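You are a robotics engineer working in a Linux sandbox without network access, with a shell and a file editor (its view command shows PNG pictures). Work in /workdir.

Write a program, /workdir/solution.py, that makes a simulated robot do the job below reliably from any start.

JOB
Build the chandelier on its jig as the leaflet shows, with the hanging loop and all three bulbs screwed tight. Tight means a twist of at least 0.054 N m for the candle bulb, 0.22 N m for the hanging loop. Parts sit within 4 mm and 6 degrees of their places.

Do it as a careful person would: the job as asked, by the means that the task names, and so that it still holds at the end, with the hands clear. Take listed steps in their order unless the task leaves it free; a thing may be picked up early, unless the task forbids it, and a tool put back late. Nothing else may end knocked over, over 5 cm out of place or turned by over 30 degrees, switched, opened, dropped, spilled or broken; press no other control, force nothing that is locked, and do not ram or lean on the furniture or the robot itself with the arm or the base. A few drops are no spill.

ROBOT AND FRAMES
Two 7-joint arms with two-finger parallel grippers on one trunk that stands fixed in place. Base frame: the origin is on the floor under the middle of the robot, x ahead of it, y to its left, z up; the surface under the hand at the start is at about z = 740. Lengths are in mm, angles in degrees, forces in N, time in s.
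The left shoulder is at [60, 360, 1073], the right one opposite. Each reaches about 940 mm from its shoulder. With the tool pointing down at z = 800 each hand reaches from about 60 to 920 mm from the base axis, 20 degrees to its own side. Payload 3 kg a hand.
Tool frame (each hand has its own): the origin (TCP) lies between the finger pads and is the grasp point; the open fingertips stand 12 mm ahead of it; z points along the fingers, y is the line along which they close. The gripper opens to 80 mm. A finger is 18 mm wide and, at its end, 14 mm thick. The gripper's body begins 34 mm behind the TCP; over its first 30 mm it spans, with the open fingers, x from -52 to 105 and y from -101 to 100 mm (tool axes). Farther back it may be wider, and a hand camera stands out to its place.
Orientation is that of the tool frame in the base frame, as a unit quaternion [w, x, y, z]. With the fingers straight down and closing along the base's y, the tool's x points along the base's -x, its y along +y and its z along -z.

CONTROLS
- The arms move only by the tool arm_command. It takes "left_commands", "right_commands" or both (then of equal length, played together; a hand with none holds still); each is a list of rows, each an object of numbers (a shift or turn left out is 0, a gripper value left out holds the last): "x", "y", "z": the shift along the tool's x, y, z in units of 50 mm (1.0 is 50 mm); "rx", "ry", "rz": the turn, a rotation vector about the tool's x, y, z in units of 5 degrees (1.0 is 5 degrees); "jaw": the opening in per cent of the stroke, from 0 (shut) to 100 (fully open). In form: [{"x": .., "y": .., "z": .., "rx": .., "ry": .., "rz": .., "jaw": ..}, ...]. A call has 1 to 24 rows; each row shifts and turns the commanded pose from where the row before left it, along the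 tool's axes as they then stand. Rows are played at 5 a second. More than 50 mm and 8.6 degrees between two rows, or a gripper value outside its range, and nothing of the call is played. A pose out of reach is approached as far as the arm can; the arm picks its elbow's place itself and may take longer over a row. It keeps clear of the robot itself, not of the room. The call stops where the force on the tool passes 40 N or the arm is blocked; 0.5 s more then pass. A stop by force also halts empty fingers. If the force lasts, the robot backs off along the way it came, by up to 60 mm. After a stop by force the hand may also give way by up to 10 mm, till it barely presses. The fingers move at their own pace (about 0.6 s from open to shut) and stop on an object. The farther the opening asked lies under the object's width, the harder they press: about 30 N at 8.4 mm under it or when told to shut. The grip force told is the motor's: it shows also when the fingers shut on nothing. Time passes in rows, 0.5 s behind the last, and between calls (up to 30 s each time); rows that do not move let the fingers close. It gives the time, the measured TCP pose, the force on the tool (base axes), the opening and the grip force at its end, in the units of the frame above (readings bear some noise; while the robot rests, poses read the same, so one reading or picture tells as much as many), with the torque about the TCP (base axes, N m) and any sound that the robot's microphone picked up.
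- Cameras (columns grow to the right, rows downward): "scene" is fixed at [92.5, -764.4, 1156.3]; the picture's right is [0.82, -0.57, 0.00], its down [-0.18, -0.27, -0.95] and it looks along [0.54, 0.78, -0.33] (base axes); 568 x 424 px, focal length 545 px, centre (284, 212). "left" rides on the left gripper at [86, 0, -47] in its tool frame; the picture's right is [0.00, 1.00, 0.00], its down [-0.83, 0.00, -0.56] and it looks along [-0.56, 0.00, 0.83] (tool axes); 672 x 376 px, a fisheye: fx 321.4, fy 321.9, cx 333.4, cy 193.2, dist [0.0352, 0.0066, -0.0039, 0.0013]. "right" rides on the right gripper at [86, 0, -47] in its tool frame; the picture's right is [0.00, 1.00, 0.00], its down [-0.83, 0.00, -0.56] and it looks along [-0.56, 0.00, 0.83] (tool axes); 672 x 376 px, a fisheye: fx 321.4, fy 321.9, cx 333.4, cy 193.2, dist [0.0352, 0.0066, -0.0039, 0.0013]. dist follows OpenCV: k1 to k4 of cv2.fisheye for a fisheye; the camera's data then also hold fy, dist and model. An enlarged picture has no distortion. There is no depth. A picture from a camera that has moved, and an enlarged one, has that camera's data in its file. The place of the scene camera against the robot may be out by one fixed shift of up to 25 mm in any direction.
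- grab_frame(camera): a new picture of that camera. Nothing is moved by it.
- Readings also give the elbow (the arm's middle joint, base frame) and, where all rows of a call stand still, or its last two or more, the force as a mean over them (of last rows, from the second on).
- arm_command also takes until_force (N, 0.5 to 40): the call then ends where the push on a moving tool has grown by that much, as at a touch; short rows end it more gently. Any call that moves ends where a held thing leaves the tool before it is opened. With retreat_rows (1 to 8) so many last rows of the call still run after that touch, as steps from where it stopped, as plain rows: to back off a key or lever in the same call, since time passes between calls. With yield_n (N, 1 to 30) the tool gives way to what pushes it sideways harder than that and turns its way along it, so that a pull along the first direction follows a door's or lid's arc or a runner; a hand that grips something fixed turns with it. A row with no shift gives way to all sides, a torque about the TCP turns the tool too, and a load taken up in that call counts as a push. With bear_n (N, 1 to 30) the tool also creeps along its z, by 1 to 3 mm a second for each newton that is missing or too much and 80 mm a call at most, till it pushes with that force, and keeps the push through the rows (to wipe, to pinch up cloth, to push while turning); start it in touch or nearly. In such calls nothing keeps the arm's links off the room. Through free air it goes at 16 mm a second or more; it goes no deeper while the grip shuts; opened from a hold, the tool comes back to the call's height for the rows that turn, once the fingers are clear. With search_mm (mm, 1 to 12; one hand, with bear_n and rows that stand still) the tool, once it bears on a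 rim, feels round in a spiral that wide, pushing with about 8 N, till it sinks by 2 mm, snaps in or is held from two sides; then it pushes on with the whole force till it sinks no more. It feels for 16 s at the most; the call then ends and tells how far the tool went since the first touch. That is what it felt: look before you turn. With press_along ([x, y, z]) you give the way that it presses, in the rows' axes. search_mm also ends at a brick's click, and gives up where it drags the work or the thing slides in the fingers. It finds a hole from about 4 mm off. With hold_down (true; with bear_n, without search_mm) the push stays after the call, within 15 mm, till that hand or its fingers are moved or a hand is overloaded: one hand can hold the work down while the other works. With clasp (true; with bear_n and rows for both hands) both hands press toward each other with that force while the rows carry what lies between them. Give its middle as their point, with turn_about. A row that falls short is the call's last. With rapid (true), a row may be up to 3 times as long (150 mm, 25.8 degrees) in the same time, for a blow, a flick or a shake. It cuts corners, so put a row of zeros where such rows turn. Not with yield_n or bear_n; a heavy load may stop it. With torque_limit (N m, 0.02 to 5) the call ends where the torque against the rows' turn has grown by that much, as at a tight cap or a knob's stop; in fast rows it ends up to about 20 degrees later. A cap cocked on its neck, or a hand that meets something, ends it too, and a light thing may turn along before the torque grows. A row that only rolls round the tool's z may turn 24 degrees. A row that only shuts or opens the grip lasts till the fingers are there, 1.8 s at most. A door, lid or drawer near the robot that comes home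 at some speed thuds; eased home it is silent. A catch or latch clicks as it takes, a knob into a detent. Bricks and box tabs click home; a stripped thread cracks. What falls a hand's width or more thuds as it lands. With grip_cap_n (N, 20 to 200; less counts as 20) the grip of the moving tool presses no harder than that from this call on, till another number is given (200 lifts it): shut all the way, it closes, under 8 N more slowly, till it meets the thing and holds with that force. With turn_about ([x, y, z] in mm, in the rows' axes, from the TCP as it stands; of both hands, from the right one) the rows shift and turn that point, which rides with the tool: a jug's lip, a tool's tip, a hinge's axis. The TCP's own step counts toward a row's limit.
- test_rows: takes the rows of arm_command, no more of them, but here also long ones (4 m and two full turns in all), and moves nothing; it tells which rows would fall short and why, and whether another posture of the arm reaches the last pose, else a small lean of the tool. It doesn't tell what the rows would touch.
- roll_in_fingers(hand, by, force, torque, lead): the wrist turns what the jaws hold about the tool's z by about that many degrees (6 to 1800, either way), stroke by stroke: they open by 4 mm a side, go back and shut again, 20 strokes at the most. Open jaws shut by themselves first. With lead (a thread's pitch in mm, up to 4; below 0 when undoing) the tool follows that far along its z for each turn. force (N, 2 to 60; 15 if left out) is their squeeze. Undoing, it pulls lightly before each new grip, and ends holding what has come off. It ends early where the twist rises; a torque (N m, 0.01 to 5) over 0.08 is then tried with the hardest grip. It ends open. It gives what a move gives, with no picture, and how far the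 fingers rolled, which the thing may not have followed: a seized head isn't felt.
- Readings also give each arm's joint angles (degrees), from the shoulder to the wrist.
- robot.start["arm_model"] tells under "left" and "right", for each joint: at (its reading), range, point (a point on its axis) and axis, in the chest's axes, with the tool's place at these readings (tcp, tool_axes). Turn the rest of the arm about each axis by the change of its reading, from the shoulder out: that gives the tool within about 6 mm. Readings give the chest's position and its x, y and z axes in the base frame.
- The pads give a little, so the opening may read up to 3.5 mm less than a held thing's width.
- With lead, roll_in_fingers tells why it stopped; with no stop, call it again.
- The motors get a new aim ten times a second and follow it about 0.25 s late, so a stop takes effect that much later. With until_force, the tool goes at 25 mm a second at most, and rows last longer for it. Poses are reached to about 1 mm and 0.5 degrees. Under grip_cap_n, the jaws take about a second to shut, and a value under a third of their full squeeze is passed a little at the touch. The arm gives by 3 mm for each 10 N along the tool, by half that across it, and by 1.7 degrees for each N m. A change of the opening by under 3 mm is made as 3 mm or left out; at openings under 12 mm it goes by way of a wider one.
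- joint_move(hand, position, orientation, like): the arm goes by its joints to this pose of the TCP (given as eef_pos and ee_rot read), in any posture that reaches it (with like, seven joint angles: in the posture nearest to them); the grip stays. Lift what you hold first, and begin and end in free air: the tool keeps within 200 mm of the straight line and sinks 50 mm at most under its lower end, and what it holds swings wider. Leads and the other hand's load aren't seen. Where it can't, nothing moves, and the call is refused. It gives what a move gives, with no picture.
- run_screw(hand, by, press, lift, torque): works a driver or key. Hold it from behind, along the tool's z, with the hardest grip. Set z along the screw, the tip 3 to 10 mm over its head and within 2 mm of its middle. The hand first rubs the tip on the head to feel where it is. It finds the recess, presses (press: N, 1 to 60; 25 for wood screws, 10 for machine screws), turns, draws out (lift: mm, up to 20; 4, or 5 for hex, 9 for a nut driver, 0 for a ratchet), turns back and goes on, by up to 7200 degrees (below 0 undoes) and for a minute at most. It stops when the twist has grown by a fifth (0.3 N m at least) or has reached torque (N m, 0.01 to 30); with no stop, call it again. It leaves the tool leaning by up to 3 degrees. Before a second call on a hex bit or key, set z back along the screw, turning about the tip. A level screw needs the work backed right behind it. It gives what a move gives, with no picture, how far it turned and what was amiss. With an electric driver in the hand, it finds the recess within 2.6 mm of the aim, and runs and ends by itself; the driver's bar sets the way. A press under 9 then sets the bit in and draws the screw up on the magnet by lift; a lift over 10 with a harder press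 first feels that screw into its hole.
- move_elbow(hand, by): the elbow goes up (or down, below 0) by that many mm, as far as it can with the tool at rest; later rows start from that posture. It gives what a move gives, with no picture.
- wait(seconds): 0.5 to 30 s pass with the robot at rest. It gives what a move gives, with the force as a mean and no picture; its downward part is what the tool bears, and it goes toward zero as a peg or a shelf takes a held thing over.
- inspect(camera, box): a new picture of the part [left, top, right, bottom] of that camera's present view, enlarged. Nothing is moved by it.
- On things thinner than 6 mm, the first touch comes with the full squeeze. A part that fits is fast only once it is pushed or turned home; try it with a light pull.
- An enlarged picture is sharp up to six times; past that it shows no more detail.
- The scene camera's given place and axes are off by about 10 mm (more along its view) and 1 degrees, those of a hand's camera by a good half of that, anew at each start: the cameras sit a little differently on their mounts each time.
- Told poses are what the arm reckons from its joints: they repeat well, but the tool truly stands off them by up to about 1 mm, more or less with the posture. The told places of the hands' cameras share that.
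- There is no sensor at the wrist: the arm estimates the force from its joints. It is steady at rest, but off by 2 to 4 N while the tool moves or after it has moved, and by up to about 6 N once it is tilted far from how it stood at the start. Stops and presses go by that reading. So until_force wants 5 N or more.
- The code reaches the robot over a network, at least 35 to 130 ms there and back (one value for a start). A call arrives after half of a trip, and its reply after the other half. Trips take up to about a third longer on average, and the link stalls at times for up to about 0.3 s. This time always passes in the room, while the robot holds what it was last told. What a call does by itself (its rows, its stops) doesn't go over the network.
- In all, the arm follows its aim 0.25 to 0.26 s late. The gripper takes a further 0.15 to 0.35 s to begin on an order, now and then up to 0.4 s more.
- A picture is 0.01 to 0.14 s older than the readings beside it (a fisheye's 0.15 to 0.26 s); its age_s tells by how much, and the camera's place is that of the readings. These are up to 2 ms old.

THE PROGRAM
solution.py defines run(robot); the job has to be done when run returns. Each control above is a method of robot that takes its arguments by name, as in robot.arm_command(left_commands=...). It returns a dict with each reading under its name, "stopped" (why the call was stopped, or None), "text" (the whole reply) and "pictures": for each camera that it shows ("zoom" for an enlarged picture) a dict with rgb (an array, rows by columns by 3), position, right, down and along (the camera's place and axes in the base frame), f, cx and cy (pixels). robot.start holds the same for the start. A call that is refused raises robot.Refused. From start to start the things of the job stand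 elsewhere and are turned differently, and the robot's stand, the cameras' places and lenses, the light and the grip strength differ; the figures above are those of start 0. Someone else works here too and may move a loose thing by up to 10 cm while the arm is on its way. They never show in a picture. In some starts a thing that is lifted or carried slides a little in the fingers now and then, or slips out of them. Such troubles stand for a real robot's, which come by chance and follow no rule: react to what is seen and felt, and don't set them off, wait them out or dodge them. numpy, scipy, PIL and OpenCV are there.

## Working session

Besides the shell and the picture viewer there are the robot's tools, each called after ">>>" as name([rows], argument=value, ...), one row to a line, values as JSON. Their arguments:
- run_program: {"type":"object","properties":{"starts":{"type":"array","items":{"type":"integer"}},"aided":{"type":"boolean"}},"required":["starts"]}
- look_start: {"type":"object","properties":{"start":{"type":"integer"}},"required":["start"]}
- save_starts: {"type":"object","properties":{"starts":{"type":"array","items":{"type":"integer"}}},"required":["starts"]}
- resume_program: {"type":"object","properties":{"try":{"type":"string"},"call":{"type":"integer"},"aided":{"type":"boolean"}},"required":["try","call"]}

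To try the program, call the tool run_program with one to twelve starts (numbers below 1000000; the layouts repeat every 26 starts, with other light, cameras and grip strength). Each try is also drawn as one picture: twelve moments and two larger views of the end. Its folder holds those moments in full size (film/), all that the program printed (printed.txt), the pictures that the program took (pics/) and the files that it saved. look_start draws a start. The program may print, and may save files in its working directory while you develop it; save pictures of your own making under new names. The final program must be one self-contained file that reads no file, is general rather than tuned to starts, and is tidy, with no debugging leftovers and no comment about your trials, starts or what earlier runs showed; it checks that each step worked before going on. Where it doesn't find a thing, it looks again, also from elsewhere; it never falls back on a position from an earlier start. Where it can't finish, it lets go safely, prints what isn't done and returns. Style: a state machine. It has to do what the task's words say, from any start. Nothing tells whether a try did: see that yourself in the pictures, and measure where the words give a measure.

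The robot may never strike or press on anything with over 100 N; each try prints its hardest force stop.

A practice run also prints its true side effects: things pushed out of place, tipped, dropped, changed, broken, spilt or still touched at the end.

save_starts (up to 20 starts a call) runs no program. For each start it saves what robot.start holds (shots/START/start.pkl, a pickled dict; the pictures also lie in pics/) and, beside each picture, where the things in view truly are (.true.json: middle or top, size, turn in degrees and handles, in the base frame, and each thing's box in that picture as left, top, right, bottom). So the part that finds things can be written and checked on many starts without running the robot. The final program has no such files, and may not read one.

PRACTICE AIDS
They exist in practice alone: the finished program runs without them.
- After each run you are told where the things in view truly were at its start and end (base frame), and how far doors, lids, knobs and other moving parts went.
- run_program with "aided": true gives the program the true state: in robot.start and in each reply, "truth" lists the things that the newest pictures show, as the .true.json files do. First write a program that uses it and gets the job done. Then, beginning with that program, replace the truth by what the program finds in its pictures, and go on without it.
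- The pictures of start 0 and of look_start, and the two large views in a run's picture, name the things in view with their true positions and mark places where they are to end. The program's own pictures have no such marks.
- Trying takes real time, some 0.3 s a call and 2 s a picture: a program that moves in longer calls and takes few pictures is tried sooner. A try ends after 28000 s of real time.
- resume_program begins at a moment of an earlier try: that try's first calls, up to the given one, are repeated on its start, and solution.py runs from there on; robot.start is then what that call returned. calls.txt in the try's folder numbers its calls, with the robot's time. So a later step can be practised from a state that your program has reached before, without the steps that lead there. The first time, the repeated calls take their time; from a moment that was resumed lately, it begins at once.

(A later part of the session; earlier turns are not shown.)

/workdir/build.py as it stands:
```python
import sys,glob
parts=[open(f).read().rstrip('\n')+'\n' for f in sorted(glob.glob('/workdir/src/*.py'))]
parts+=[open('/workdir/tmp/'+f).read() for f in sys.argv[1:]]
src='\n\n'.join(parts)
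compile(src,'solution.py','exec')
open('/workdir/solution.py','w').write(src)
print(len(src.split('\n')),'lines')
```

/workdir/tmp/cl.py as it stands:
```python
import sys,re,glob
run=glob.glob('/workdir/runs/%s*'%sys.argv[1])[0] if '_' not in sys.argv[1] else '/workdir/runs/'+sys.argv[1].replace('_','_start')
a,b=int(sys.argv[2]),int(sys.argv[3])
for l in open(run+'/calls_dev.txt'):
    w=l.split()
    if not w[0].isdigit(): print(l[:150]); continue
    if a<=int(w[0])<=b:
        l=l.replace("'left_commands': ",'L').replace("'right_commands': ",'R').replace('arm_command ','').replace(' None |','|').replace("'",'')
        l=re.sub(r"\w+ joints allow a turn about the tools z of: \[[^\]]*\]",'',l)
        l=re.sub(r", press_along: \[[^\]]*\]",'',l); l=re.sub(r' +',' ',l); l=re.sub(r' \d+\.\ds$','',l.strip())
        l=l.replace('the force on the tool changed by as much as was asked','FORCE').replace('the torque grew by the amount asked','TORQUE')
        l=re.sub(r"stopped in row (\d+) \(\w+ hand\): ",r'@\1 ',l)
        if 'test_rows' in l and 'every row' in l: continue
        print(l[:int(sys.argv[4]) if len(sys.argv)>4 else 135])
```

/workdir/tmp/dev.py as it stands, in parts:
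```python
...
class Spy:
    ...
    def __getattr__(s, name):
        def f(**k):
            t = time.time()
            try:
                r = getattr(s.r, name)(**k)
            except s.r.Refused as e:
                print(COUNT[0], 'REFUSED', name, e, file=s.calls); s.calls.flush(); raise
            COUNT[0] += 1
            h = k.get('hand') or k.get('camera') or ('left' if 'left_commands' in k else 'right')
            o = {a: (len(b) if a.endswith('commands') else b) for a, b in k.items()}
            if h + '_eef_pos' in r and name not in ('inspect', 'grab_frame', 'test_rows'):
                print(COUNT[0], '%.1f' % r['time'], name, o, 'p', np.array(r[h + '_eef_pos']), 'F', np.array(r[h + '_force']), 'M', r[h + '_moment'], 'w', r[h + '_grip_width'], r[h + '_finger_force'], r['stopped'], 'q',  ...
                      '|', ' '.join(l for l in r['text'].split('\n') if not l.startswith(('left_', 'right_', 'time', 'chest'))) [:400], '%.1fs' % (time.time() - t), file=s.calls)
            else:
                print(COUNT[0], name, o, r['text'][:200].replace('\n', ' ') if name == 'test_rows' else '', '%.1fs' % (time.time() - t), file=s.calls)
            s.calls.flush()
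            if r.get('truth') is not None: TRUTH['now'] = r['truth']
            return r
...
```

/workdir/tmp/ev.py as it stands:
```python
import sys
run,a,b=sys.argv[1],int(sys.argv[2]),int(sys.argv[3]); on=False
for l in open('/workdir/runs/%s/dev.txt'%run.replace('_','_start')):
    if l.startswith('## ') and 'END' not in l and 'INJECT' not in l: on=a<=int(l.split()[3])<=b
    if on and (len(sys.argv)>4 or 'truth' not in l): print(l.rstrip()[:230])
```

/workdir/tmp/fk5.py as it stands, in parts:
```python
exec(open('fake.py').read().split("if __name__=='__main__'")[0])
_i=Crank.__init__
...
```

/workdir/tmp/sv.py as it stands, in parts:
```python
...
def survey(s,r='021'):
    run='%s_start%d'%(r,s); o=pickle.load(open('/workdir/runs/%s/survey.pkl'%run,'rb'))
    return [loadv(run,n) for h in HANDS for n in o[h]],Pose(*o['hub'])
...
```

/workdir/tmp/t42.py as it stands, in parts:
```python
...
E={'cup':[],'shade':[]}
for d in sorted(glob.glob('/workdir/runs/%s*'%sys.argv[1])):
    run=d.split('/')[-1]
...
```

View /workdir/tmp/a.png

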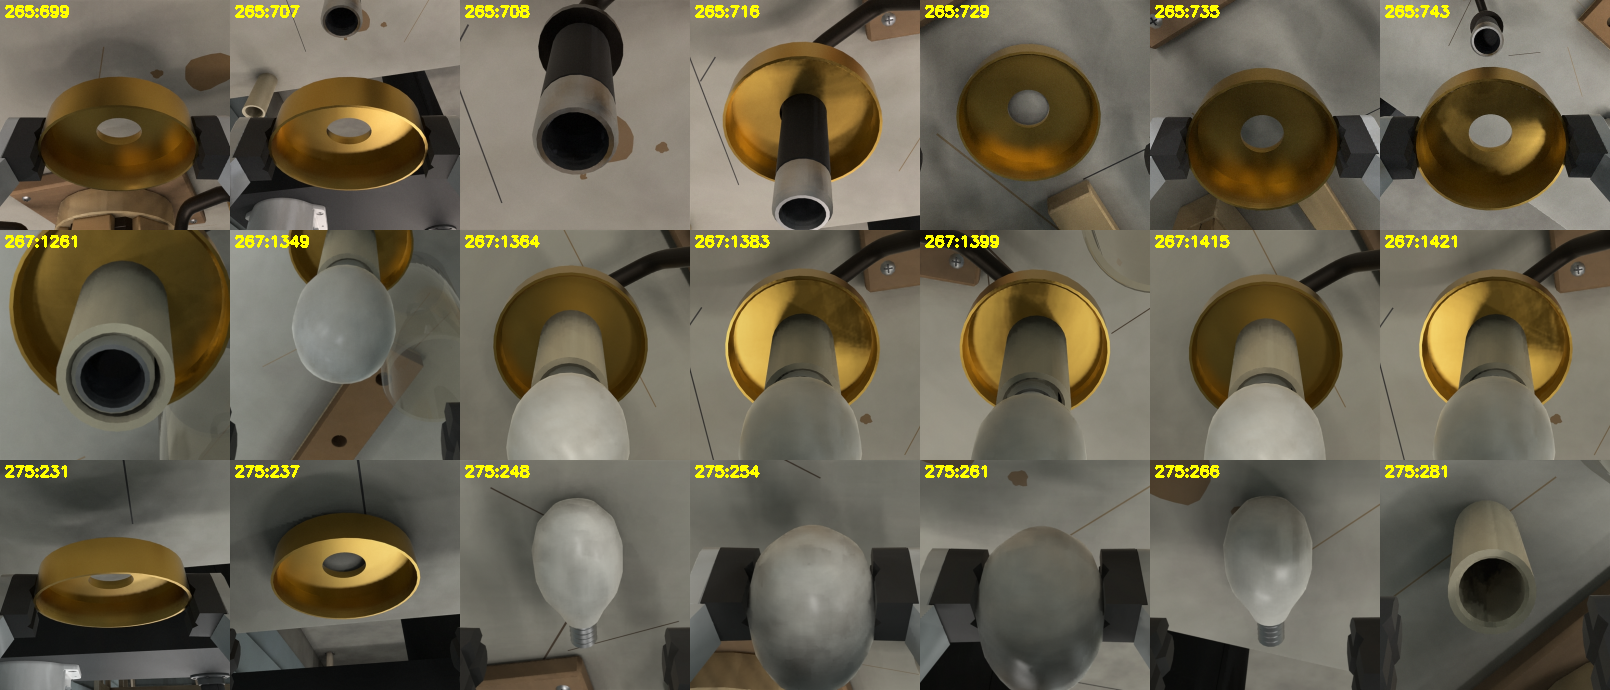

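View /workdir/tmp/b.png

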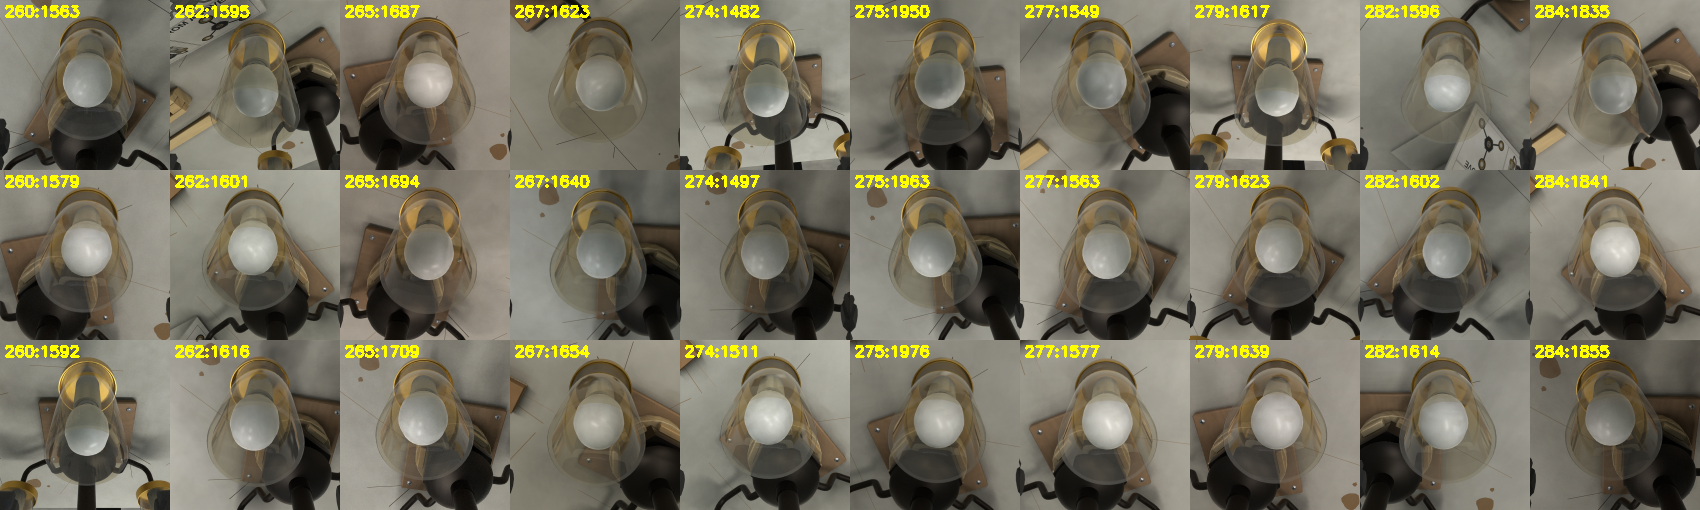

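```bash
cd /workdir/tmp; cat > evp.py <<'E'
import cv2,glob,numpy as np,os,sys
def pics(run):
    d='/workdir/runs/'+run
    P=sorted((int(os.path.basename(f).split('_')[0]),f) for f in glob.glob(d+'/pics/*.png'))
    P=[p for p in P if p[0]>0]
    C=[int(l.split()[0]) for l in open(d+'/calls.txt') if l.split()[3] in('inspect','grab_frame')]
    if len(P)!=len(C): print(run,len(P),len(C))
    return list(zip(C[::-1],[f for _,f in P][::-1]))[::-1]
def tile(f,t,S):
    im=cv2.imread(f); k=S/max(im.shape[:2]); im=cv2.resize(im,None,fx=k,fy=k,interpolation=cv2.INTER_AREA)
    o=np.zeros((S,S,3),np.uint8); o[:im.shape[0],:im.shape[1]]=im[:S,:S]; cv2.putText(o,t,(4,16),0,0.5,(0,255,255),2); return o
if __name__=='__main__':
    rows=[]
    for a in sys.argv[2:]:
        s,n=map(int,a.split(':')); P=pics('%s_start%d'%(sys.argv[1],s)); i=[k for k,(m,f) in enumerate(P) if m>n][0]
        rows.append(np.hstack([tile(f,'%d:%d'%(s,m),220) for m,f in P[i-3:i+5]]))
    cv2.imwrite('a.png',np.vstack(rows))
E
python3 evp.py 050 265:710 267:1372 275:249 277:180; sed -n '700,716p' ../runs/050_start265/calls.txt | tr '\n' ';'; echo; sed -n '1360,1378p' ../runs/050_start267/calls.txt | tr '\n' ';'; echo;  sed -n '238,256p' ../runs/050_start275/calls.txt | tr '\n' ';'
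```

```text
700 1121.1 s arm_command;701 1122.3 s arm_command;702 1122.4 s test_rows;703 1125.0 s arm_command;704 1126.3 s joint_move;705 1127.2 s joint_move;706 1131.5 s arm_command;707 1132.7 s joint_move;708 1134.4 s arm_command;709 1134.5 s inspect;710 1135.7 s wait;711 1137.3 s arm_command;712 1138.0 s arm_command;713 1138.2 s test_rows;714 1143.2 s arm_command;715 1144.4 s joint_move;716 1145.3 s joint_move;
1360 2039.3 s test_rows;1361 2044.7 s arm_command;1362 2046.5 s arm_command;1363 2047.7 s joint_move;1364 2048.5 s joint_move;1365 2050.2 s arm_command;1366 2050.2 s inspect;1367 2051.1 s arm_command;1368 2051.9 s arm_command;1369 2054.1 s arm_command;1370 2055.7 s arm_command;1371 2057.1 s arm_command;1372 2058.2 s wait;1373 2058.3 s test_rows;1374 2060.2 s arm_command;1375 2061.9 s arm_command;1376 2063.0 s wait;1377 2063.0 s grab_frame;1378 2063.1 s test_rows;
238 400.1 s arm_command;239 400.3 s test_rows;240 405.9 s arm_command;241 408.1 s arm_command;242 409.2 s joint_move;243 410.4 s joint_move;244 412.2 s arm_command;245 412.4 s inspect;246 413.3 s arm_command;247 414.2 s arm_command;248 415.9 s arm_command;249 417.1 s wait;250 418.2 s test_rows;251 423.6 s arm_command;252 426.3 s arm_command;253 427.1 s arm_command;254 428.2 s joint_move;255 430.2 s arm_command;256 431.5 s arm_command;
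```

View /workdir/tmp/a.png

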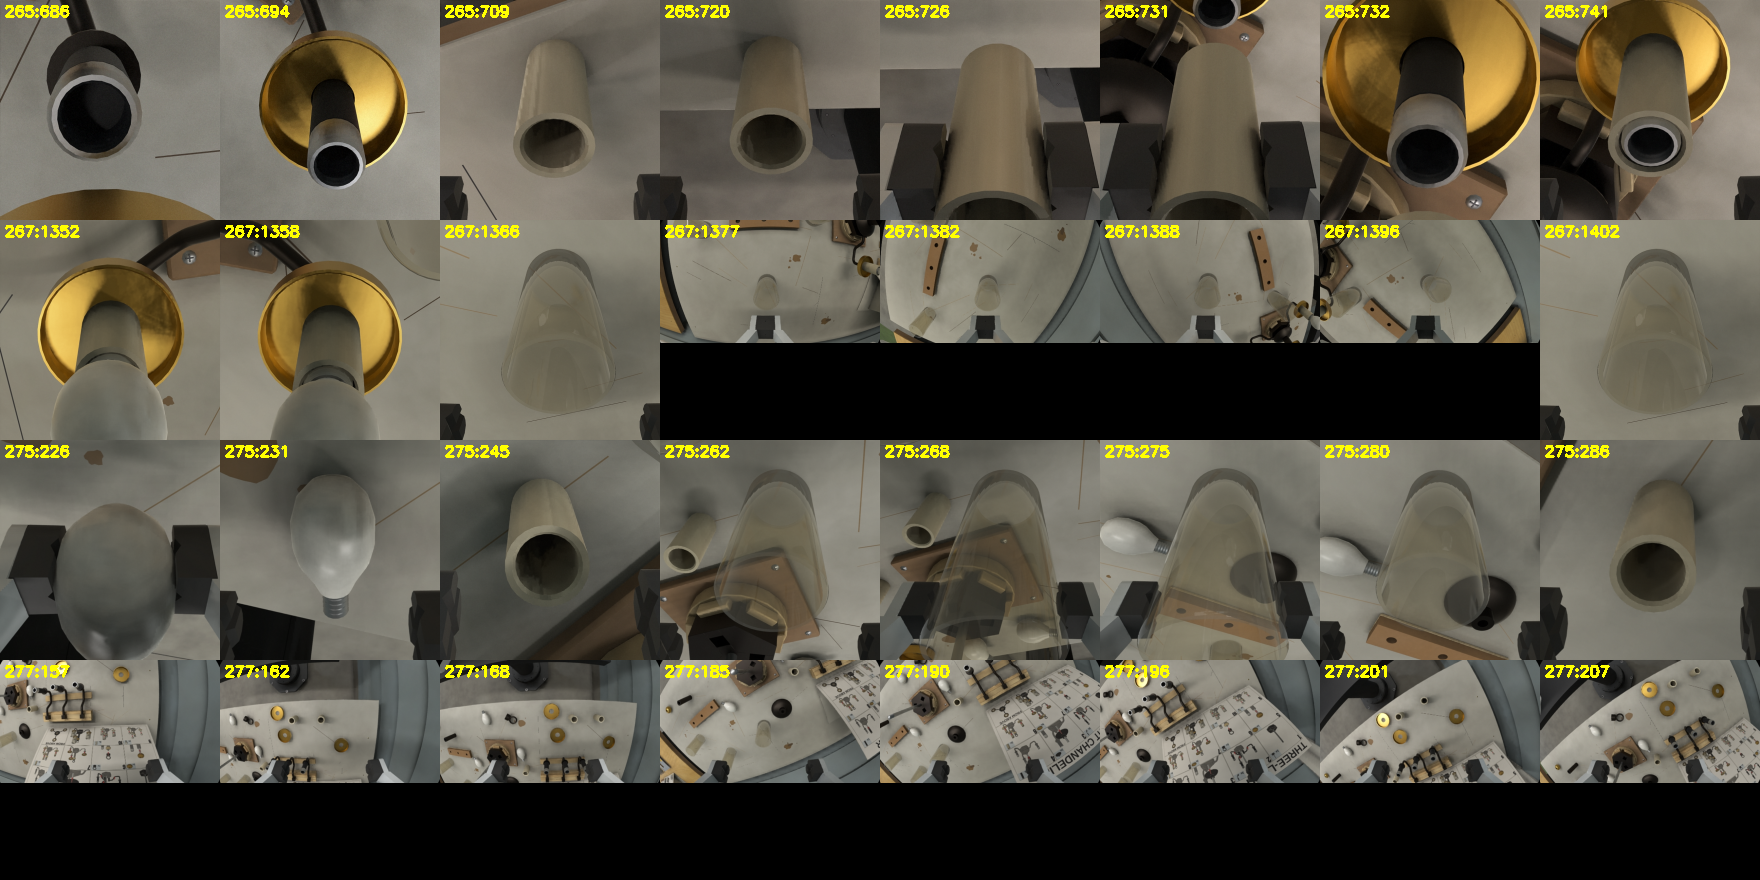

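```bash
cd /workdir; cmp solution.py tmp/solution_050.py && cmp solution.py runs/050_start262/solution.py && echo same; python3 build.py dev.py full.py
```

```text
same
2983 lines
```

>>> run_program(starts=[262,275,288], aided=true)

```text
start 262: the program ran to its end; ended at 2359 s after 1522 calls; force stops 0; side effects: none; picture: runs/051_start262/film.png
truly, at the start (base frame, mm): chandelier arm middle [617.0, 160.0, 803.0], turned -180.0 degrees; brass cup middle [574.0, 418.0, 747.0], turned 115.0 degrees; candle sleeve middle [552.0, -172.0, 765.0], turned 64.0 degrees; glass shade middle [707.0, -182.0, 795.0], turned -17.0 degrees; chandelier arm middle [617.0, 230.0, 803.0], turned -180.0 degrees; brass cup middle [475.0, 128.0, 747.0], turned -108.0 degrees; candle sleeve middle [375.0, 14.0, 765.0], turned 95.0 degrees; glass shade middle [750.0, -287.0, 795.0], turned -92.0 degrees; chandelier arm middle [617.0, 300.0, 803.0], turned -180.0 degrees; brass cup middle [457.0, 340.0, 747.0], turned -73.0 degrees; candle sleeve middle [435.0, 203.0, 765.0], turned -180.0 degrees; glass shade middle [713.0, -473.0, 795.0], turned 175.0 degrees; hub cover middle [454.0, -28.0, 755.0], turned -17.0 degrees; stem column middle [538.0, -457.0, 777.0], turned -28.0 degrees; brass collar middle [508.0, -353.0, 752.0], turned 23.0 degrees; candle bulb middle [639.0, -44.0, 757.0], turned -147.0 degrees
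truly, at the end (base frame, mm): chandelier arm middle [637.0, -50.0, 819.0], turned -1.0 degrees; brass cup middle [497.0, -156.0, 824.0], turned 17.0 degrees; candle sleeve middle [498.0, 57.0, 846.0], turned 153.0 degrees; glass shade middle [498.0, 57.0, 876.0], turned 154.0 degrees; chandelier arm middle [521.0, -117.0, 818.0], turned -120.0 degrees; brass cup middle [683.0, -50.0, 825.0], turned 84.0 degrees; candle sleeve middle [497.0, -157.0, 846.0], turned 66.0 degrees; glass shade middle [683.0, -49.0, 877.0], turned 71.0 degrees; chandelier arm middle [521.0, 17.0, 818.0], turned 120.0 degrees; brass cup middle [498.0, 57.0, 824.0], turned -132.0 degrees; candle sleeve middle [683.0, -50.0, 847.0], turned 91.0 degrees; glass shade middle [497.0, -156.0, 876.0], turned -153.0 degrees; hub cover middle [559.0, -50.0, 827.0], turned -57.0 degrees; stem column middle [560.0, -50.0, 879.0], turned -2.0 degrees; brass collar middle [560.0, -50.0, 929.0], turned 53.0 degrees; candle bulb middle [684.0, -51.0, 893.0], turned 66.0 degrees
The chandelier is built.

start 275: the program ran to its end; ended at 2552 s after 1619 calls; force stops 0; side effects: none; picture: runs/051_start275/film.png
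truly, at the start (base frame, mm): chandelier arm middle [717.0, 160.0, 803.0], turned -180.0 degrees; brass cup middle [602.0, 245.0, 747.0], turned -100.0 degrees; candle sleeve middle [772.0, -65.0, 765.0], turned -9.0 degrees; glass shade middle [770.0, -138.0, 795.0], turned -39.0 degrees; chandelier arm middle [717.0, 230.0, 803.0], turned -180.0 degrees; brass cup middle [507.0, 260.0, 747.0], turned 126.0 degrees; candle sleeve middle [611.0, 319.0, 765.0], turned -136.0 degrees; glass shade middle [867.0, -138.0, 795.0], turned 100.0 degrees; chandelier arm middle [717.0, 300.0, 803.0], turned -180.0 degrees; brass cup middle [815.0, 43.0, 747.0], turned 79.0 degrees; candle sleeve middle [687.0, 76.0, 765.0], turned 23.0 degrees; glass shade middle [771.0, -284.0, 795.0], turned -131.0 degrees; hub cover middle [587.0, -334.0, 755.0], turned -18.0 degrees; stem column middle [819.0, -457.0, 777.0], turned 126.0 degrees; brass collar middle [478.0, -317.0, 752.0], turned 76.0 degrees; candle bulb middle [532.0, -96.0, 757.0], turned 1.0 degrees
truly, at the end (base frame, mm): chandelier arm middle [737.0, -51.0, 819.0], turned -1.0 degrees; brass cup middle [598.0, 58.0, 823.0], turned -67.0 degrees; candle sleeve middle [783.0, -51.0, 847.0], turned -27.0 degrees; glass shade middle [597.0, 57.0, 875.0], turned 122.0 degrees; chandelier arm middle [621.0, 17.0, 818.0], turned 120.0 degrees; brass cup middle [597.0, -157.0, 823.0], turned -33.0 degrees; candle sleeve middle [598.0, 58.0, 845.0], turned 55.0 degrees; glass shade middle [597.0, -157.0, 875.0], turned 161.0 degrees; chandelier arm middle [620.0, -117.0, 818.0], turned -121.0 degrees; brass cup middle [784.0, -51.0, 824.0], turned -119.0 degrees; candle sleeve middle [597.0, -158.0, 846.0], turned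 -19.0 degrees; glass shade middle [782.0, -51.0, 876.0], turned -29.0 degrees; hub cover middle [660.0, -50.0, 827.0], turned -13.0 degrees; stem column middle [660.0, -50.0, 879.0], turned 106.0 degrees; brass collar middle [659.0, -50.0, 929.0], turned 125.0 degrees; candle bulb middle [596.0, -158.0, 891.0], turned -142.0 degrees
The chandelier is built.

start 288: the program ran to its end; ended at 2311 s after 1493 calls; force stops 0; side effects: none; picture: runs/051_start288/film.png
truly, at the start (base frame, mm): chandelier arm middle [617.0, 160.0, 803.0], turned -180.0 degrees; brass cup middle [574.0, 418.0, 747.0], turned 115.0 degrees; candle sleeve middle [552.0, -172.0, 765.0], turned 64.0 degrees; glass shade middle [707.0, -182.0, 795.0], turned -17.0 degrees; chandelier arm middle [617.0, 230.0, 803.0], turned -180.0 degrees; brass cup middle [475.0, 128.0, 747.0], turned -108.0 degrees; candle sleeve middle [375.0, 14.0, 765.0], turned 95.0 degrees; glass shade middle [750.0, -286.0, 795.0], turned -92.0 degrees; chandelier arm middle [617.0, 300.0, 803.0], turned -180.0 degrees; brass cup middle [456.0, 340.0, 747.0], turned -73.0 degrees; candle sleeve middle [435.0, 203.0, 765.0], turned -180.0 degrees; glass shade middle [713.0, -473.0, 795.0], turned 175.0 degrees; hub cover middle [454.0, -28.0, 755.0], turned -17.0 degrees; stem column middle [538.0, -457.0, 777.0], turned -28.0 degrees; brass collar middle [508.0, -353.0, 752.0], turned 23.0 degrees; candle bulb middle [639.0, -43.0, 757.0], turned -147.0 degrees
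truly, at the end (base frame, mm): chandelier arm middle [637.0, -50.0, 819.0], turned -1.0 degrees; brass cup middle [497.0, 58.0, 823.0], turned 77.0 degrees; candle sleeve middle [499.0, -158.0, 846.0], turned 37.0 degrees; glass shade middle [499.0, -159.0, 875.0], turned -165.0 degrees; chandelier arm middle [521.0, 17.0, 818.0], turned 120.0 degrees; brass cup middle [684.0, -50.0, 825.0], turned 74.0 degrees; candle sleeve middle [497.0, 58.0, 846.0], turned 77.0 degrees; glass shade middle [684.0, -50.0, 877.0], turned -99.0 degrees; chandelier arm middle [522.0, -117.0, 818.0], turned -120.0 degrees; brass cup middle [499.0, -158.0, 823.0], turned -52.0 degrees; candle sleeve middle [684.0, -50.0, 847.0], turned 92.0 degrees; glass shade middle [497.0, 59.0, 875.0], turned -94.0 degrees; hub cover middle [560.0, -50.0, 827.0], turned -56.0 degrees; stem column middle [560.0, -49.0, 879.0], turned 13.0 degrees; brass collar middle [560.0, -49.0, 929.0], turned 53.0 degrees; candle bulb middle [684.0, -51.0, 892.0], turned -5.0 degrees
The chandelier is built.
```

```bash
cd /workdir; python3 build.py; cmp solution.py runs/050_start262/solution.py && echo "tidy restored"; cd tmp; python3 - <<'E'
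import re,glob,numpy as np
for d in sorted(glob.glob('/workdir/runs/051*')+glob.glob('/workdir/runs/049*')):
    st=[(l.split()[1],int(l.split()[3]),(l.split()+[''])[6]) for l in open(d+'/dev.txt') if l.startswith('## ') and 'END' not in l]
    out=[]
    for l in open(d+'/calls_dev.txt'):
        m=re.match(r'(\d+) [\d.]+ (\w+) (.*?) p \[.* F \[(.*?)\] M',l)
        if m:
            F=np.array(m[4].split(),float)
            if np.linalg.norm(F)>15:
                n=int(m[1]); s=[x for x in st if x[1]<n][-1]; out.append('%d %s/%s %.0f'%(n,s[0],s[2],np.linalg.norm(F)))
    print(d[-12:],out[:30])
E
python3 - <<'E'
# align the call sequences of the two tries of start 262
import difflib
def rd(r): 
    C=[l.split() for l in open('/workdir/runs/%s_start262/calls.txt'%r)]; return [c[3] for c in C],[float(c[1]) for c in C]
a,ta=rd('050'); b,tb=rd('051')
st=[(l.split()[1],int(l.split()[3]),(l.split()+[''])[6]) for l in open('/workdir/runs/051_start262/dev.txt') if l.startswith('## ') and 'END' not in l]
ia=[i for i,x in enumerate(a) if x=='inspect']; ib=[i for i,x in enumerate(b) if x=='inspect']
print(len(ia),len(ib))
for k,(x,x2,y,y2) in enumerate(zip(ia,ia[1:],ib,ib[1:])):
    na=a[x:x2].count('arm_command'); nb=b[y:y2].count('arm_command')
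    if na!=nb or abs((ta[x2]-ta[x])-(tb[y2]-tb[y]))>2.5: print(x+1,na,round(ta[x2]-ta[x],1),'|',y+1,nb,round(tb[y2]-tb[y],1))
E
```

```text
2884 lines
tidy restored
049_start237 []
049_start240 []
049_start242 []
049_start244 []
049_start247 []
049_start255 ['1269 true_up/bulb 16']
051_start262 []
051_start275 []
051_start288 []
147 147
137 16 152.9 | 140 16 146.8
195 2 6.5 | 198 2 9.3
314 6 30.2 | 317 6 22.8
435 6 7.5 | 436 5 6.5
442 4 14.6 | 442 5 18.3
477 178 300.7 | 481 147 281.8
684 7 11.5 | 658 8 12.4
709 3 10.3 | 684 3 13.1
724 3 10.0 | 701 4 12.4
770 3 10.0 | 749 2 8.2
778 8 12.8 | 755 7 11.8
813 4 12.8 | 789 3 8.8
887 4 15.0 | 861 4 12.1
896 89 147.6 | 869 90 146.4
1028 69 131.9 | 1001 73 127.2
1146 89 146.2 | 1124 75 127.5
1237 6 21.4 | 1201 7 23.1
1292 17 35.1 | 1259 18 37.1
1317 6 23.4 | 1286 14 33.9
1376 6 21.0 | 1352 10 17.8
1389 5 6.9 | 1365 7 22.3
1395 3 12.1 | 1381 6 22.9
1403 0 0.3 | 1395 6 21.1
1404 8 16.4 | 1408 5 7.1
1413 3 8.6 | 1414 3 12.0
1419 5 7.0 | 1422 0 0.3
1425 2 8.0 | 1423 8 16.3
1430 0 0.2 | 1432 4 12.7
1431 8 16.3 | 1441 5 6.8
1440 3 7.4 | 1447 2 7.9
1446 5 7.0 | 1452 0 0.3
1452 3 10.8 | 1453 8 16.5
1459 0 0.2 | 1462 3 7.4
1460 8 16.5 | 1468 5 6.9
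1469 3 7.3 | 1474 2 8.8
1475 10 17.7 | 1479 0 0.3
1488 7 20.9 | 1480 8 16.5
1504 12 28.7 | 1489 3 9.6
```

```bash
cd /workdir; grep -n "def jaw" -B2 -A28 src/d_arm.py; grep -n "def play" -A45 src/d_arm.py; sed -n '312,326p' runs/050_start262/calls.txt | tr '\n' ';'; echo; sed -n '315,329p' runs/051_start262/calls.txt | tr '\n' ';'; cat > solution.py <<'E'
def run(robot):
    print(robot.start.get("text"))
E
```

```text
270-        self.call("wait", seconds=seconds)
271-
272:    def jaw(self, width, **options):
273-        self.play([{"jaw": float(np.clip(100 * width / STROKE, 0, 100))}], **options)
274-
275-    def shut_on(self, width):
276-        """Shuts the fingers; tells whether they have got something of this width."""
277-        for _ in range(3):
278-            self.jaw(0)
279-            if self.squeezes():
280-                return abs(self.width + 1 - width) < 4.5
281-        return False
282-
283-    def view(self, data):
284-        return View(data, self.mount, self.pose, self.width, self.bias)
285-
286-    def frame(self):
287-        return self.view(self.call("grab_frame", camera=self.name)["pictures"][self.name])
288-
289-    def zoom(self, points, margin):
290-        """An enlarged picture of these points and of `margin` mm around them."""
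291-        lens = Lens(self.fisheye, self.pose * CAMERA * self.mount)
292-        uv = lens.project(points)
293-        distance = np.linalg.norm(np.mean(points, 0) - lens.pose.p)
294-        border = margin * lens.f / distance
295-        middle = (uv.min(0) + uv.max(0)) / 2
296-        half = np.maximum((uv.max(0) - uv.min(0)) / 2 + border, 30)
297-        low, high = np.clip(middle - half, 0, lens.size - 40), np.clip(middle + half, 40, lens.size)
298-        box = [int(value) for value in (*low, *high)]
299-        data = self.call("inspect", camera=self.name, box=box)["pictures"]["zoom"]
300-        return self.view(shrunk(data, min(1.0, PIXELS_PER_MM * distance / data["f"])))
213:    def play(self, rows, **options):
214-        """Plays rows; returns why they were stopped, if they were."""
215-        for first in range(0, len(rows), 24):
216-            commands = {f"{self.name}_commands": rows[first:first + 24]}
217-            stopped = self.call("arm_command", **commands, **options)["stopped"]
218-            if stopped:
219-                return stopped
220-        return None
221-
222-    def reaches(self, waypoints):
223-        rows = self.rows(waypoints, 1000.0, 40.0)
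224-        if len(rows) > 24:
225-            rows = self.rows(waypoints[::-math.ceil(len(rows) / 20)][::-1], 1000.0, 60.0)
226-        reply = self.robot.test_rows(**{f"{self.name}_commands": rows})
227-        return "fall short" not in reply["text"]
228-
229-    def feel(self, *waypoints, shift=45.0, swing=8.0, **options):
230-        """Moves through the waypoints; returns why the move was stopped, if it was."""
231-        stopped = self.play(self.rows(waypoints, shift, swing), **options)
232-        strayed = np.linalg.norm(self.pose.p - waypoints[-1].p) > 3
233-        twisted = np.linalg.norm(turn_of(self.pose.R @ waypoints[-1].R.T)) > 2
234-        self.aim = self.pose if stopped or strayed or twisted else waypoints[-1]
235-        return stopped
236-
237-    def move(self, *waypoints, **options):
238-        """Moves through the waypoints, and makes sure that the last one is reached."""
239-        for way in (waypoints, waypoints[-1:]):
240-            stopped = self.feel(*way, **options)
241-            error = np.linalg.norm(self.pose.p - way[-1].p)
242-            if stopped or error > 15:
243-                break
244-            if error < 6:
245-                return
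246-        raise StepFailed(f"the {self.name} arm did not get through: {stopped or 'out of reach'}")
247-
248-    def move_joints(self, postures):
249-        """Goes through these joint angles, in short hops."""
250-        error = self.pose * self.linkage.chain(self.angles)[0].inverse()
251-        for angles in hops_along(self.angles, postures):
252-            pose = error * self.linkage.chain(angles)[0]
253-            x, y, z, w = Rotation.from_matrix(pose.R).as_quat().tolist()
254-            self.call("joint_move", hand=self.name, position=(pose.p + self.bias).tolist(),
255-                      orientation=[w, x, y, z], like=angles.tolist())
256-            self.aim = self.pose
257-
258-    def follow(self, steps):
312 492.0 s arm_command;313 493.6 s arm_command;314 493.8 s inspect;315 495.0 s test_rows;316 500.2 s arm_command;317 502.0 s arm_command;318 503.3 s arm_command;319 503.5 s test_rows;320 507.9 s arm_command;321 509.2 s joint_move;322 519.1 s arm_command;323 521.2 s joint_move;324 522.1 s joint_move;325 523.9 s arm_command;326 524.0 s inspect;
315 491.8 s arm_command;316 493.4 s arm_command;317 493.5 s inspect;318 494.3 s test_rows;319 499.5 s arm_command;320 501.3 s arm_command;321 502.5 s arm_command;322 502.6 s test_rows;323 507.0 s arm_command;324 508.4 s joint_move;325 512.4 s arm_command;326 513.6 s joint_move;327 514.4 s joint_move;328 516.2 s arm_command;329 516.3 s inspect;
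```

>>> resume_program(try="050_start262", call=476)

```text
start 262: the program ran to its end; ended at 753 s after 0 calls; force stops 1, the hardest at 40 N; side effects: lamp loop is still touched; picture: runs/052_start262/film.png
truly, at the start (base frame, mm): chandelier arm middle [617.0, 160.0, 803.0], turned -180.0 degrees; brass cup middle [574.0, 418.0, 747.0], turned 115.0 degrees; candle sleeve middle [552.0, -172.0, 765.0], turned 64.0 degrees; glass shade middle [707.0, -182.0, 795.0], turned -17.0 degrees; chandelier arm middle [617.0, 230.0, 803.0], turned -180.0 degrees; brass cup middle [475.0, 128.0, 747.0], turned -108.0 degrees; candle sleeve middle [375.0, 14.0, 765.0], turned 95.0 degrees; glass shade middle [750.0, -287.0, 795.0], turned -92.0 degrees; chandelier arm middle [617.0, 300.0, 803.0], turned -180.0 degrees; brass cup middle [457.0, 340.0, 747.0], turned -73.0 degrees; candle sleeve middle [435.0, 203.0, 765.0], turned -180.0 degrees; glass shade middle [713.0, -473.0, 795.0], turned 175.0 degrees; hub cover middle [454.0, -28.0, 755.0], turned -17.0 degrees; stem column middle [538.0, -457.0, 777.0], turned -28.0 degrees; brass collar middle [508.0, -353.0, 752.0], turned 23.0 degrees; candle bulb middle [639.0, -44.0, 757.0], turned -147.0 degrees
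truly, at the end (base frame, mm): chandelier arm middle [638.0, -50.0, 818.0], turned 0.0 degrees; brass cup middle [574.0, 418.0, 747.0], turned 115.0 degrees; candle sleeve middle [552.0, -172.0, 765.0], turned 64.0 degrees; glass shade middle [674.0, -379.0, 795.0], turned -67.0 degrees; chandelier arm middle [521.0, -117.0, 818.0], turned -120.0 degrees; brass cup middle [475.0, 128.0, 747.0], turned -108.0 degrees; candle sleeve middle [375.0, 14.0, 765.0], turned 95.0 degrees; glass shade middle [750.0, -287.0, 795.0], turned -92.0 degrees; chandelier arm middle [521.0, 17.0, 818.0], turned 120.0 degrees; brass cup middle [457.0, 340.0, 747.0], turned -73.0 degrees; candle sleeve middle [435.0, 203.0, 765.0], turned -180.0 degrees; glass shade middle [713.0, -473.0, 795.0], turned 175.0 degrees; hub cover middle [560.0, -50.0, 827.0], turned -77.0 degrees; stem column middle [560.0, -50.0, 880.0], turned 15.0 degrees; brass collar middle [559.0, -51.0, 929.0], turned 52.0 degrees; candle bulb middle [400.0, -203.0, 757.0], turned -61.0 degrees
2.93 times; it has an f, cx and cy of its own
```

>>> resume_program(try="050_start262", call=322)

```text
start 262: the program ran to its end; ended at 519 s after 0 calls; force stops 0; side effects: none; picture: runs/053_start262/film.png
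truly, at the start (base frame, mm): chandelier arm middle [617.0, 160.0, 803.0], turned -180.0 degrees; brass cup middle [574.0, 418.0, 747.0], turned 115.0 degrees; candle sleeve middle [552.0, -172.0, 765.0], turned 64.0 degrees; glass shade middle [707.0, -182.0, 795.0], turned -17.0 degrees; chandelier arm middle [617.0, 230.0, 803.0], turned -180.0 degrees; brass cup middle [475.0, 128.0, 747.0], turned -108.0 degrees; candle sleeve middle [375.0, 14.0, 765.0], turned 95.0 degrees; glass shade middle [750.0, -287.0, 795.0], turned -92.0 degrees; chandelier arm middle [617.0, 300.0, 803.0], turned -180.0 degrees; brass cup middle [457.0, 340.0, 747.0], turned -73.0 degrees; candle sleeve middle [435.0, 203.0, 765.0], turned -180.0 degrees; glass shade middle [713.0, -473.0, 795.0], turned 175.0 degrees; hub cover middle [454.0, -28.0, 755.0], turned -17.0 degrees; stem column middle [538.0, -457.0, 777.0], turned -28.0 degrees; brass collar middle [508.0, -353.0, 752.0], turned 23.0 degrees; candle bulb middle [639.0, -44.0, 757.0], turned -147.0 degrees
truly, at the end (base frame, mm): chandelier arm middle [638.0, -50.0, 818.0], turned 0.0 degrees; brass cup middle [574.0, 418.0, 747.0], turned 115.0 degrees; candle sleeve middle [552.0, -172.0, 765.0], turned 64.0 degrees; glass shade middle [674.0, -379.0, 795.0], turned -67.0 degrees; chandelier arm middle [521.0, -117.0, 818.0], turned -120.0 degrees; brass cup middle [475.0, 128.0, 747.0], turned -108.0 degrees; candle sleeve middle [375.0, 14.0, 765.0], turned 95.0 degrees; glass shade middle [750.0, -287.0, 795.0], turned -92.0 degrees; chandelier arm middle [521.0, 17.0, 818.0], turned 120.0 degrees; brass cup middle [457.0, 340.0, 747.0], turned -73.0 degrees; candle sleeve middle [435.0, 203.0, 765.0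], turned -180.0 degrees; glass shade middle [713.0, -473.0, 795.0], turned 175.0 degrees; hub cover middle [454.0, -28.0, 755.0], turned -17.0 degrees; stem column middle [538.0, -457.0, 777.0], turned -28.0 degrees; brass collar middle [508.0, -353.0, 752.0], turned 23.0 degrees; candle bulb middle [400.0, -203.0, 757.0], turned -61.0 degrees
time: 519.1
left_eef_pos: [399.8, 419.9, 1079.8]
left_ee_rot: [0.0, -0.001, 1.0, 0.002]
left_force: [0.5, -1.8, 0.6]
left_moment: [0.26, 0.2, 0.11]
left_grip_width: 35.4
left_finger_force: 0.2
left_joint angles: [-12.8, -37.3, 2.6, 152.3, 1.6, 65.0, -11.2]
left_elbow: [-61.9, 328.0, 1374.2]
right_eef_pos: [452.5, -29.8, 887.4]
right_ee_rot: [0.001, 0.924, 0.002, 0.384]
right_force: [0.2, -0.4, 2.9]
right_moment: [0.04, 0.34, -0.23]
right_grip_width: 42.3
right_finger_force: 0.0
right_joint angles: [23.5, 10.1, 19.7, 140.8, -102.4, 32.5, -44.7]
right_elbow: [170.1, -282.1, 1369.9]
right joints allow a turn about the tool's z of: [160.0, -160.0]
chest position: [0.1, -0.0, 1073.1]
chest axes: [[1.0, 0.0, 0.0], [0.0, 1.0, 0.0], [0.0, 0.0, 1.0]]
```

```bash
cd /workdir; sed -n 256,272p src/d_arm.py; cd tmp; python3 cl.py 051_262 316 332 330; python3 ev.py 051_262 305 335 | grep -v "^   fit" | cut -c1-200
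```

```text
            self.aim = self.pose

    def follow(self, steps):
        """Takes the steps leg by leg, and raises the elbow after each leg where that is allowed."""
        while steps:
            count = len(self.linkage.leg(self.angles, steps))
            if not count:
                raise StepFailed(f"the {self.name} arm is at the end of its reach")
            self.move(*steps[:count])
            steps = steps[count:]
            with suppress(self.robot.Refused):
                self.move_joints(self.linkage.raising(self.angles))

    def settle(self, seconds=0.5):
        self.call("wait", seconds=seconds)

    def jaw(self, width, **options):
316 493.4 {L5} p [499.2 58.1 904. ] F [ 1.1 -0.9 -0.3] M [0.04, 0.2, -0.01] w 35.4 0.1 None q [24, 12, 10, 130, -4, 38, -114] e [187, 286, 1365] |
317 inspect {camera: left, box: [260, 125, 550, 349]}
319 499.5 {L23} p [ 400.9 420.3 1080.5] F [ 1.3 -1.3 -0.5] M [-0.02, 0.25, 0.05] w 35.4 0.1 None q [-11, -37, 1, 152, 0, 66, -10] e [-61, 337, 1376] |
320 501.3 {L6} p [ 400.9 420.2 1080.4] F [ 1.3 -1.3 -0.6] M [-0.02, 0.26, 0.04] w 35.4 0.1 None q [-11, -37, 1, 152, 0, 66, -10] e [-61, 337, 1376] |
321 502.5 {R1} p [ 400. -520.9 1078.5] F [ 0.3 -0.3 1. ] M [-0.03, -0.06, -0.17] w 42.3 0.1 None q [-25, -31, 0, 148, 0, 63, -25] e [-23, -322, 1386] |
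323 507.0 {R19} p [ 513.1 -232.7 972.2] F [ 0.3 -2.1 2.2] M [0.14, 0.07, 0.02] w 42.3 0.1 None q [-3, -11, 18, 156, -19, 11, -66] e [78, -335, 1398] |
324 508.4 joint_move {hand: right, position: [513.1000000000003, -232.70000000000013, 972.1999999999999], orientation: [-0.13901341544191642, 0.7450719029081132, -0.630060803801492, 0.16901631086103583], like: [13.06725627585196, -10.28181311987958, -2.7051195391596825e-22, 155.27243746416232, -29.77199762332336, 11.954869810075
325 512.4 {R17} p [452.7 -29.2 887.7] F [ 0.5 -1.6 3.2] M [0.06, 0.22, -0.28] w 42.3 0.0 None q [24, 10, 19, 141, -102, 32, -45] e [170, -281, 1370] |
326 513.6 joint_move {hand: right, position: [452.6999999999999, -29.20000000000023, 887.7000000000005], orientation: [0.0029992877537276057, 0.9237806281481294, -0.0009997625845757567, 0.3829090698925688], like: [40.57602019920236, 9.609722598958188, 2.375, 140.5238032819269, -100.97180083123347, 30.021069634353907, -44.3036521
327 514.4 joint_move {hand: right, position: [452.69999999999965, -29.200000000000628, 887.7], orientation: [0.0029992877537279115, 0.9237806281481294, -0.0009997625845759703, 0.38290906989256873], like: [42.9160302169475, 9.60721601190942, 4.013434888359383e-23, 140.49985457092495, -100.85790859185069, 29.679138472876883, -44.2
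328 516.2 {R6} p [453.1 -29.7 800.4] F [ 0.9 -0.7 4.2] M [-0.01, 0.31, -0.15] w 42.3 0.0 None q [42, 24, 2, 135, -114, 33, -29] e [209, -224, 1330] |
329 inspect {camera: right, box: [206, 193, 450, 376]}
330 517.3 {R1, until_force: 12} p [453.7 -28.9 796.1] F [ 1.9 -0.1 1.8] M [-0.04, 0.17, -0.23] w 42.3 0.1 None q [41, 24, 2, 135, -115, 33, -28] e [212, -222, 1327] |
331 518.1 {R1, until_force: 12} p [453.7 -28.7 790.6] F [ 0.3 -0.9 3. ] M [-0.03, 0.08, -0.24] w 42.3 0.1 None q [41, 25, 2, 135, -116, 34, -26] e [214, -219, 1324] |
332 519.5 {R4, until_force: 8} p [454.1 -28.9 771.1] F [ 1.3 -0.8 3.8] M [0.01, 0.4, -0.28] w 42.3 0.0 None q [41, 28, 3, 133, -118, 35, -24] e [225, -210, 1312] |
## plan call 317 t 493.4 arm
   PLAN cover [453.4 -29.2 739.6] right az -0 tilt 45 Hold(height=33.5, width=24, aside=0, gap=9) right seat 17.8
## fetch call 317 t 493.4 cover
## insert call 335 t 521.9 cover
```

```bash
cd /workdir/tmp; python3 - <<'E'
def rd(r): 
    C=[l.split() for l in open('/workdir/runs/%s_start262/calls.txt'%r)]; return [c[3] for c in C],[float(c[1]) for c in C]
a,ta=rd('050'); b,tb=rd('051')
st=[(l.split()[1],int(l.split()[3]),(l.split()+[''])[6]) for l in open('/workdir/runs/051_start262/dev.txt') if l.startswith('## ') and 'END' not in l]
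ia=[i for i,x in enumerate(a) if x=='inspect']; ib=[i for i,x in enumerate(b) if x=='inspect']
for k,(x,x2,y,y2) in enumerate(zip(ia,ia[1:],ib,ib[1:])):
    if 310<x<476:
        s=[q for q in st if q[1]<=y+1][-1]
        f=lambda n,t,i,j:' '.join('%s%.1f'%(n[m][0],t[m]-t[m-1]) for m in range(i+1,j))
        print(x+1,s[0],s[2],'\n    ',f(a,ta,x,x2),'\n    ',f(b,tb,y,y2))
E
python3 cl.py 051_262 432 443 170; python3 - <<'E'
from evp import *
P=[p for p in pics('050_start262') if 320<p[0]<480]
ims=[tile(f,str(m),200) for m,f in P]
while len(ims)%8: ims.append(0*ims[0])
cv2.imwrite('a.png',np.vstack([np.hstack(ims[i:i+8]) for i in range(0,len(ims),8)]))
E
```

```text
314 fetch cover 
     t1.2 a5.2 a1.8 a1.3 t0.2 a4.4 j1.3 a9.9 j2.1 j0.9 a1.8 
     t0.8 a5.2 a1.8 a1.2 t0.1 a4.4 j1.4 a4.0 j1.2 j0.8 a1.8
326 fetch cover 
     a1.0 a0.8 a1.4 a1.7 a1.2 
     a1.0 a0.8 a1.4 a1.2 a1.2
332 insert cover 
     t0.5 a3.8 j0.9 a1.8 
     t0.4 a3.2 j0.9 a1.8
337 insert cover 
      
     
338 insert cover 
     a1.3 a0.9 a0.8 a0.8 a5.4 a5.4 a1.0 a1.4 a2.5 
     a1.3 a0.9 a0.8 a0.8 a5.4 a5.1 a1.8 a1.8 a2.6
348 fetch column 
     a1.9 t0.2 a4.2 j1.3 j0.9 a1.3 j0.9 a1.8 
     a1.9 t0.2 a4.9 j1.3 j0.9 a1.2 a1.7
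357 fetch column 
     a0.9 a0.8 a1.8 a1.2 a1.2 
     a0.9 a0.9 a1.8 a1.1 a1.2
363 insert column 
     t0.3 a4.9 j1.3 j0.8 a1.8 
     t0.4 a4.8 j1.3 a1.8
369 insert column 
      
     
370 insert column 
     a1.0 a0.9 a0.8 a0.8 a5.4 a4.1 a1.6 a1.2 a2.0 
     a0.9 a0.9 a0.8 a1.0 a5.4 a4.0 a1.6 a1.2 a2.0
380 fetch collar 
     a1.6 t0.2 a3.6 j1.2 a1.8 
     a1.6 t0.1 a3.8 j1.2 a1.8
386 fetch collar 
     a0.9 a0.9 a1.7 a1.7 a1.2 
     a1.0 a0.8 a2.0 a1.7 a1.1
392 insert collar 
     t0.4 a4.2 j1.2 a1.8 
     t0.4 a4.2 j1.2 a1.8
397 insert collar 
      
     
398 insert collar 
     a1.0 a0.8 a0.9 a0.7 a4.1 a1.0 a1.8 
     a0.8 a0.9 a0.8 a0.8 a4.1 a1.2 a1.8
406 fetch loop 
     a21.9 t0.1 a3.1 a1.7 
     a20.9 t0.1 a3.0 a1.8
411 fetch loop 
     a1.0 a0.8 a2.0 a1.7 a1.2 
     a1.0 a0.8 a2.0 a1.7 a1.2
417 put_aside loop 
     t0.3 a4.5 j1.2 a1.8 
     t0.4 a4.2 j1.2 a1.8
422 put_aside loop 
     a2.2 a1.0 a1.2 a1.6 
     a2.2 a1.2 a1.2 a1.6
427 fetch loop 
     a1.5 a0.8 t0.1 a5.5 a1.1 j1.0 a1.8 
     a1.4 a0.8 t0.1 a5.4 a1.0 j1.0 a1.8
435 fetch loop 
     a1.0 a0.8 a2.4 a0.8 a1.2 a1.2 
     a1.0 a0.9 a2.0 a1.3 a1.2
442 hand_over loop 
     a1.3 t0.5 a4.0 j1.2 j1.4 a1.6 j1.2 j1.5 a1.8 
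     a1.4 t0.4 a3.0 j1.2 j1.4 a1.9 j1.3 j1.6 a1.4 j1.3 j1.6 a1.7
452 hand_over loop 
     t0.3 a2.6 j1.2 j0.8 a2.4 j1.0 a1.8 a1.2 
     t0.3 a2.6 j1.2 j0.9 a2.2 j1.0 a1.8 a1.2
461 hand_over loop 
     a1.2 a0.9 a2.2 a1.7 a1.2 a1.6 
     a1.3 a0.9 a2.3 a1.4 a1.0 a1.6
468 insert loop 
     t0.4 a4.8 a1.8 t0.1 a4.8 j1.0 a1.7 
     t0.3 a4.8 j1.0 a1.8 t0.1 a4.8 j1.0 a1.8
476 insert loop 
      
     
432 681.6 {R24} p [ 491.2 -403.6 887.5] F [0.6 2. 0. ] M [-0.07, -0.12, -0.16] w 43.8 0.1 None q [-13, 5, 7, 141, -2, 46, -178] e [169, -374, 1381] |
433 682.6 {R2} p [ 491.3 -403.4 886.4] F [-1.2 0.3 0.6] M [0.02, -0.19, -0.16] w 43.8 0.1 None q [-13, 5, 7, 141, -2, 46, -182] e [168, -374, 1381] |
434 683.6 joint_move {hand: right, position: [491.30000000000007, -403.4000000000001, 886.4000000000002], orientation: [-0.0020003630988565417, 0.9941804601317572, -0.019
435 685.4 {R6} p [ 491.1 -402.7 799.3] F [-0.2 -0.4 0.4] M [0.16, -0.05, -0.05] w 43.8 0.0 None q [-13, 18, 6, 141, -5, 33, -180] e [233, -389, 1348] |
436 inspect {camera: right, box: [254, 142, 406, 300]}
437 686.5 {R1, until_force: 12} p [ 491.6 -402.9 796. ] F [ 0.5 -0.5 -0.2] M [0.17, 0.03, 0.01] w 43.8 0.1 None q [-12, 18, 6, 141, -6, 32, -179] e [236, -389, 1347] |
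438 687.4 {R1, until_force: 12} p [ 491.7 -403.1 788.3] F [ 1.2 -1.1 1.2] M [0.21, 0.06, -0.04] w 43.8 0.1 None q [-12, 20, 6, 141, -6, 32, -179] e [242, -391, 1343] |
439 689.4 {R7, until_force: 8} p [ 491.6 -402.7 754.8] F [-0.6 1.4 0.5] M [-0.01, -0.11, -0.18] w 43.8 0.1 None q [-12, 25, 5, 139, -8, 28, -178] e [266, -396, 1324] |
440 690.7 {R1} p [ 491.5 -402.8 754.9] F [-0.4 1.5 0.6] M [0.0, -0.09, -0.19] w 24.9 41.8 None q [-12, 25, 5, 139, -7, 27, -178] e [266, -396, 1324] |
441 691.9 {R3} p [ 491.5 -402.9 789.2] F [ 0. 0.3 -0.3] M [0.21, -0.1, -0.11] w 24.9 41.6 None q [-13, 20, 7, 141, -6, 32, -179] e [241, -392, 1343] |
442 inspect {camera: right, box: [238, 267, 417, 376]}
443 693.4 {L1} p [ 400.8 419.9 1080.5] F [ 0.9 -1.6 0.4] M [0.08, 0.24, 0.07] w 52.5 0.0 None q [-10, -37, 1, 152, 0, 66, -10] e [-61, 337, 1376] |
```

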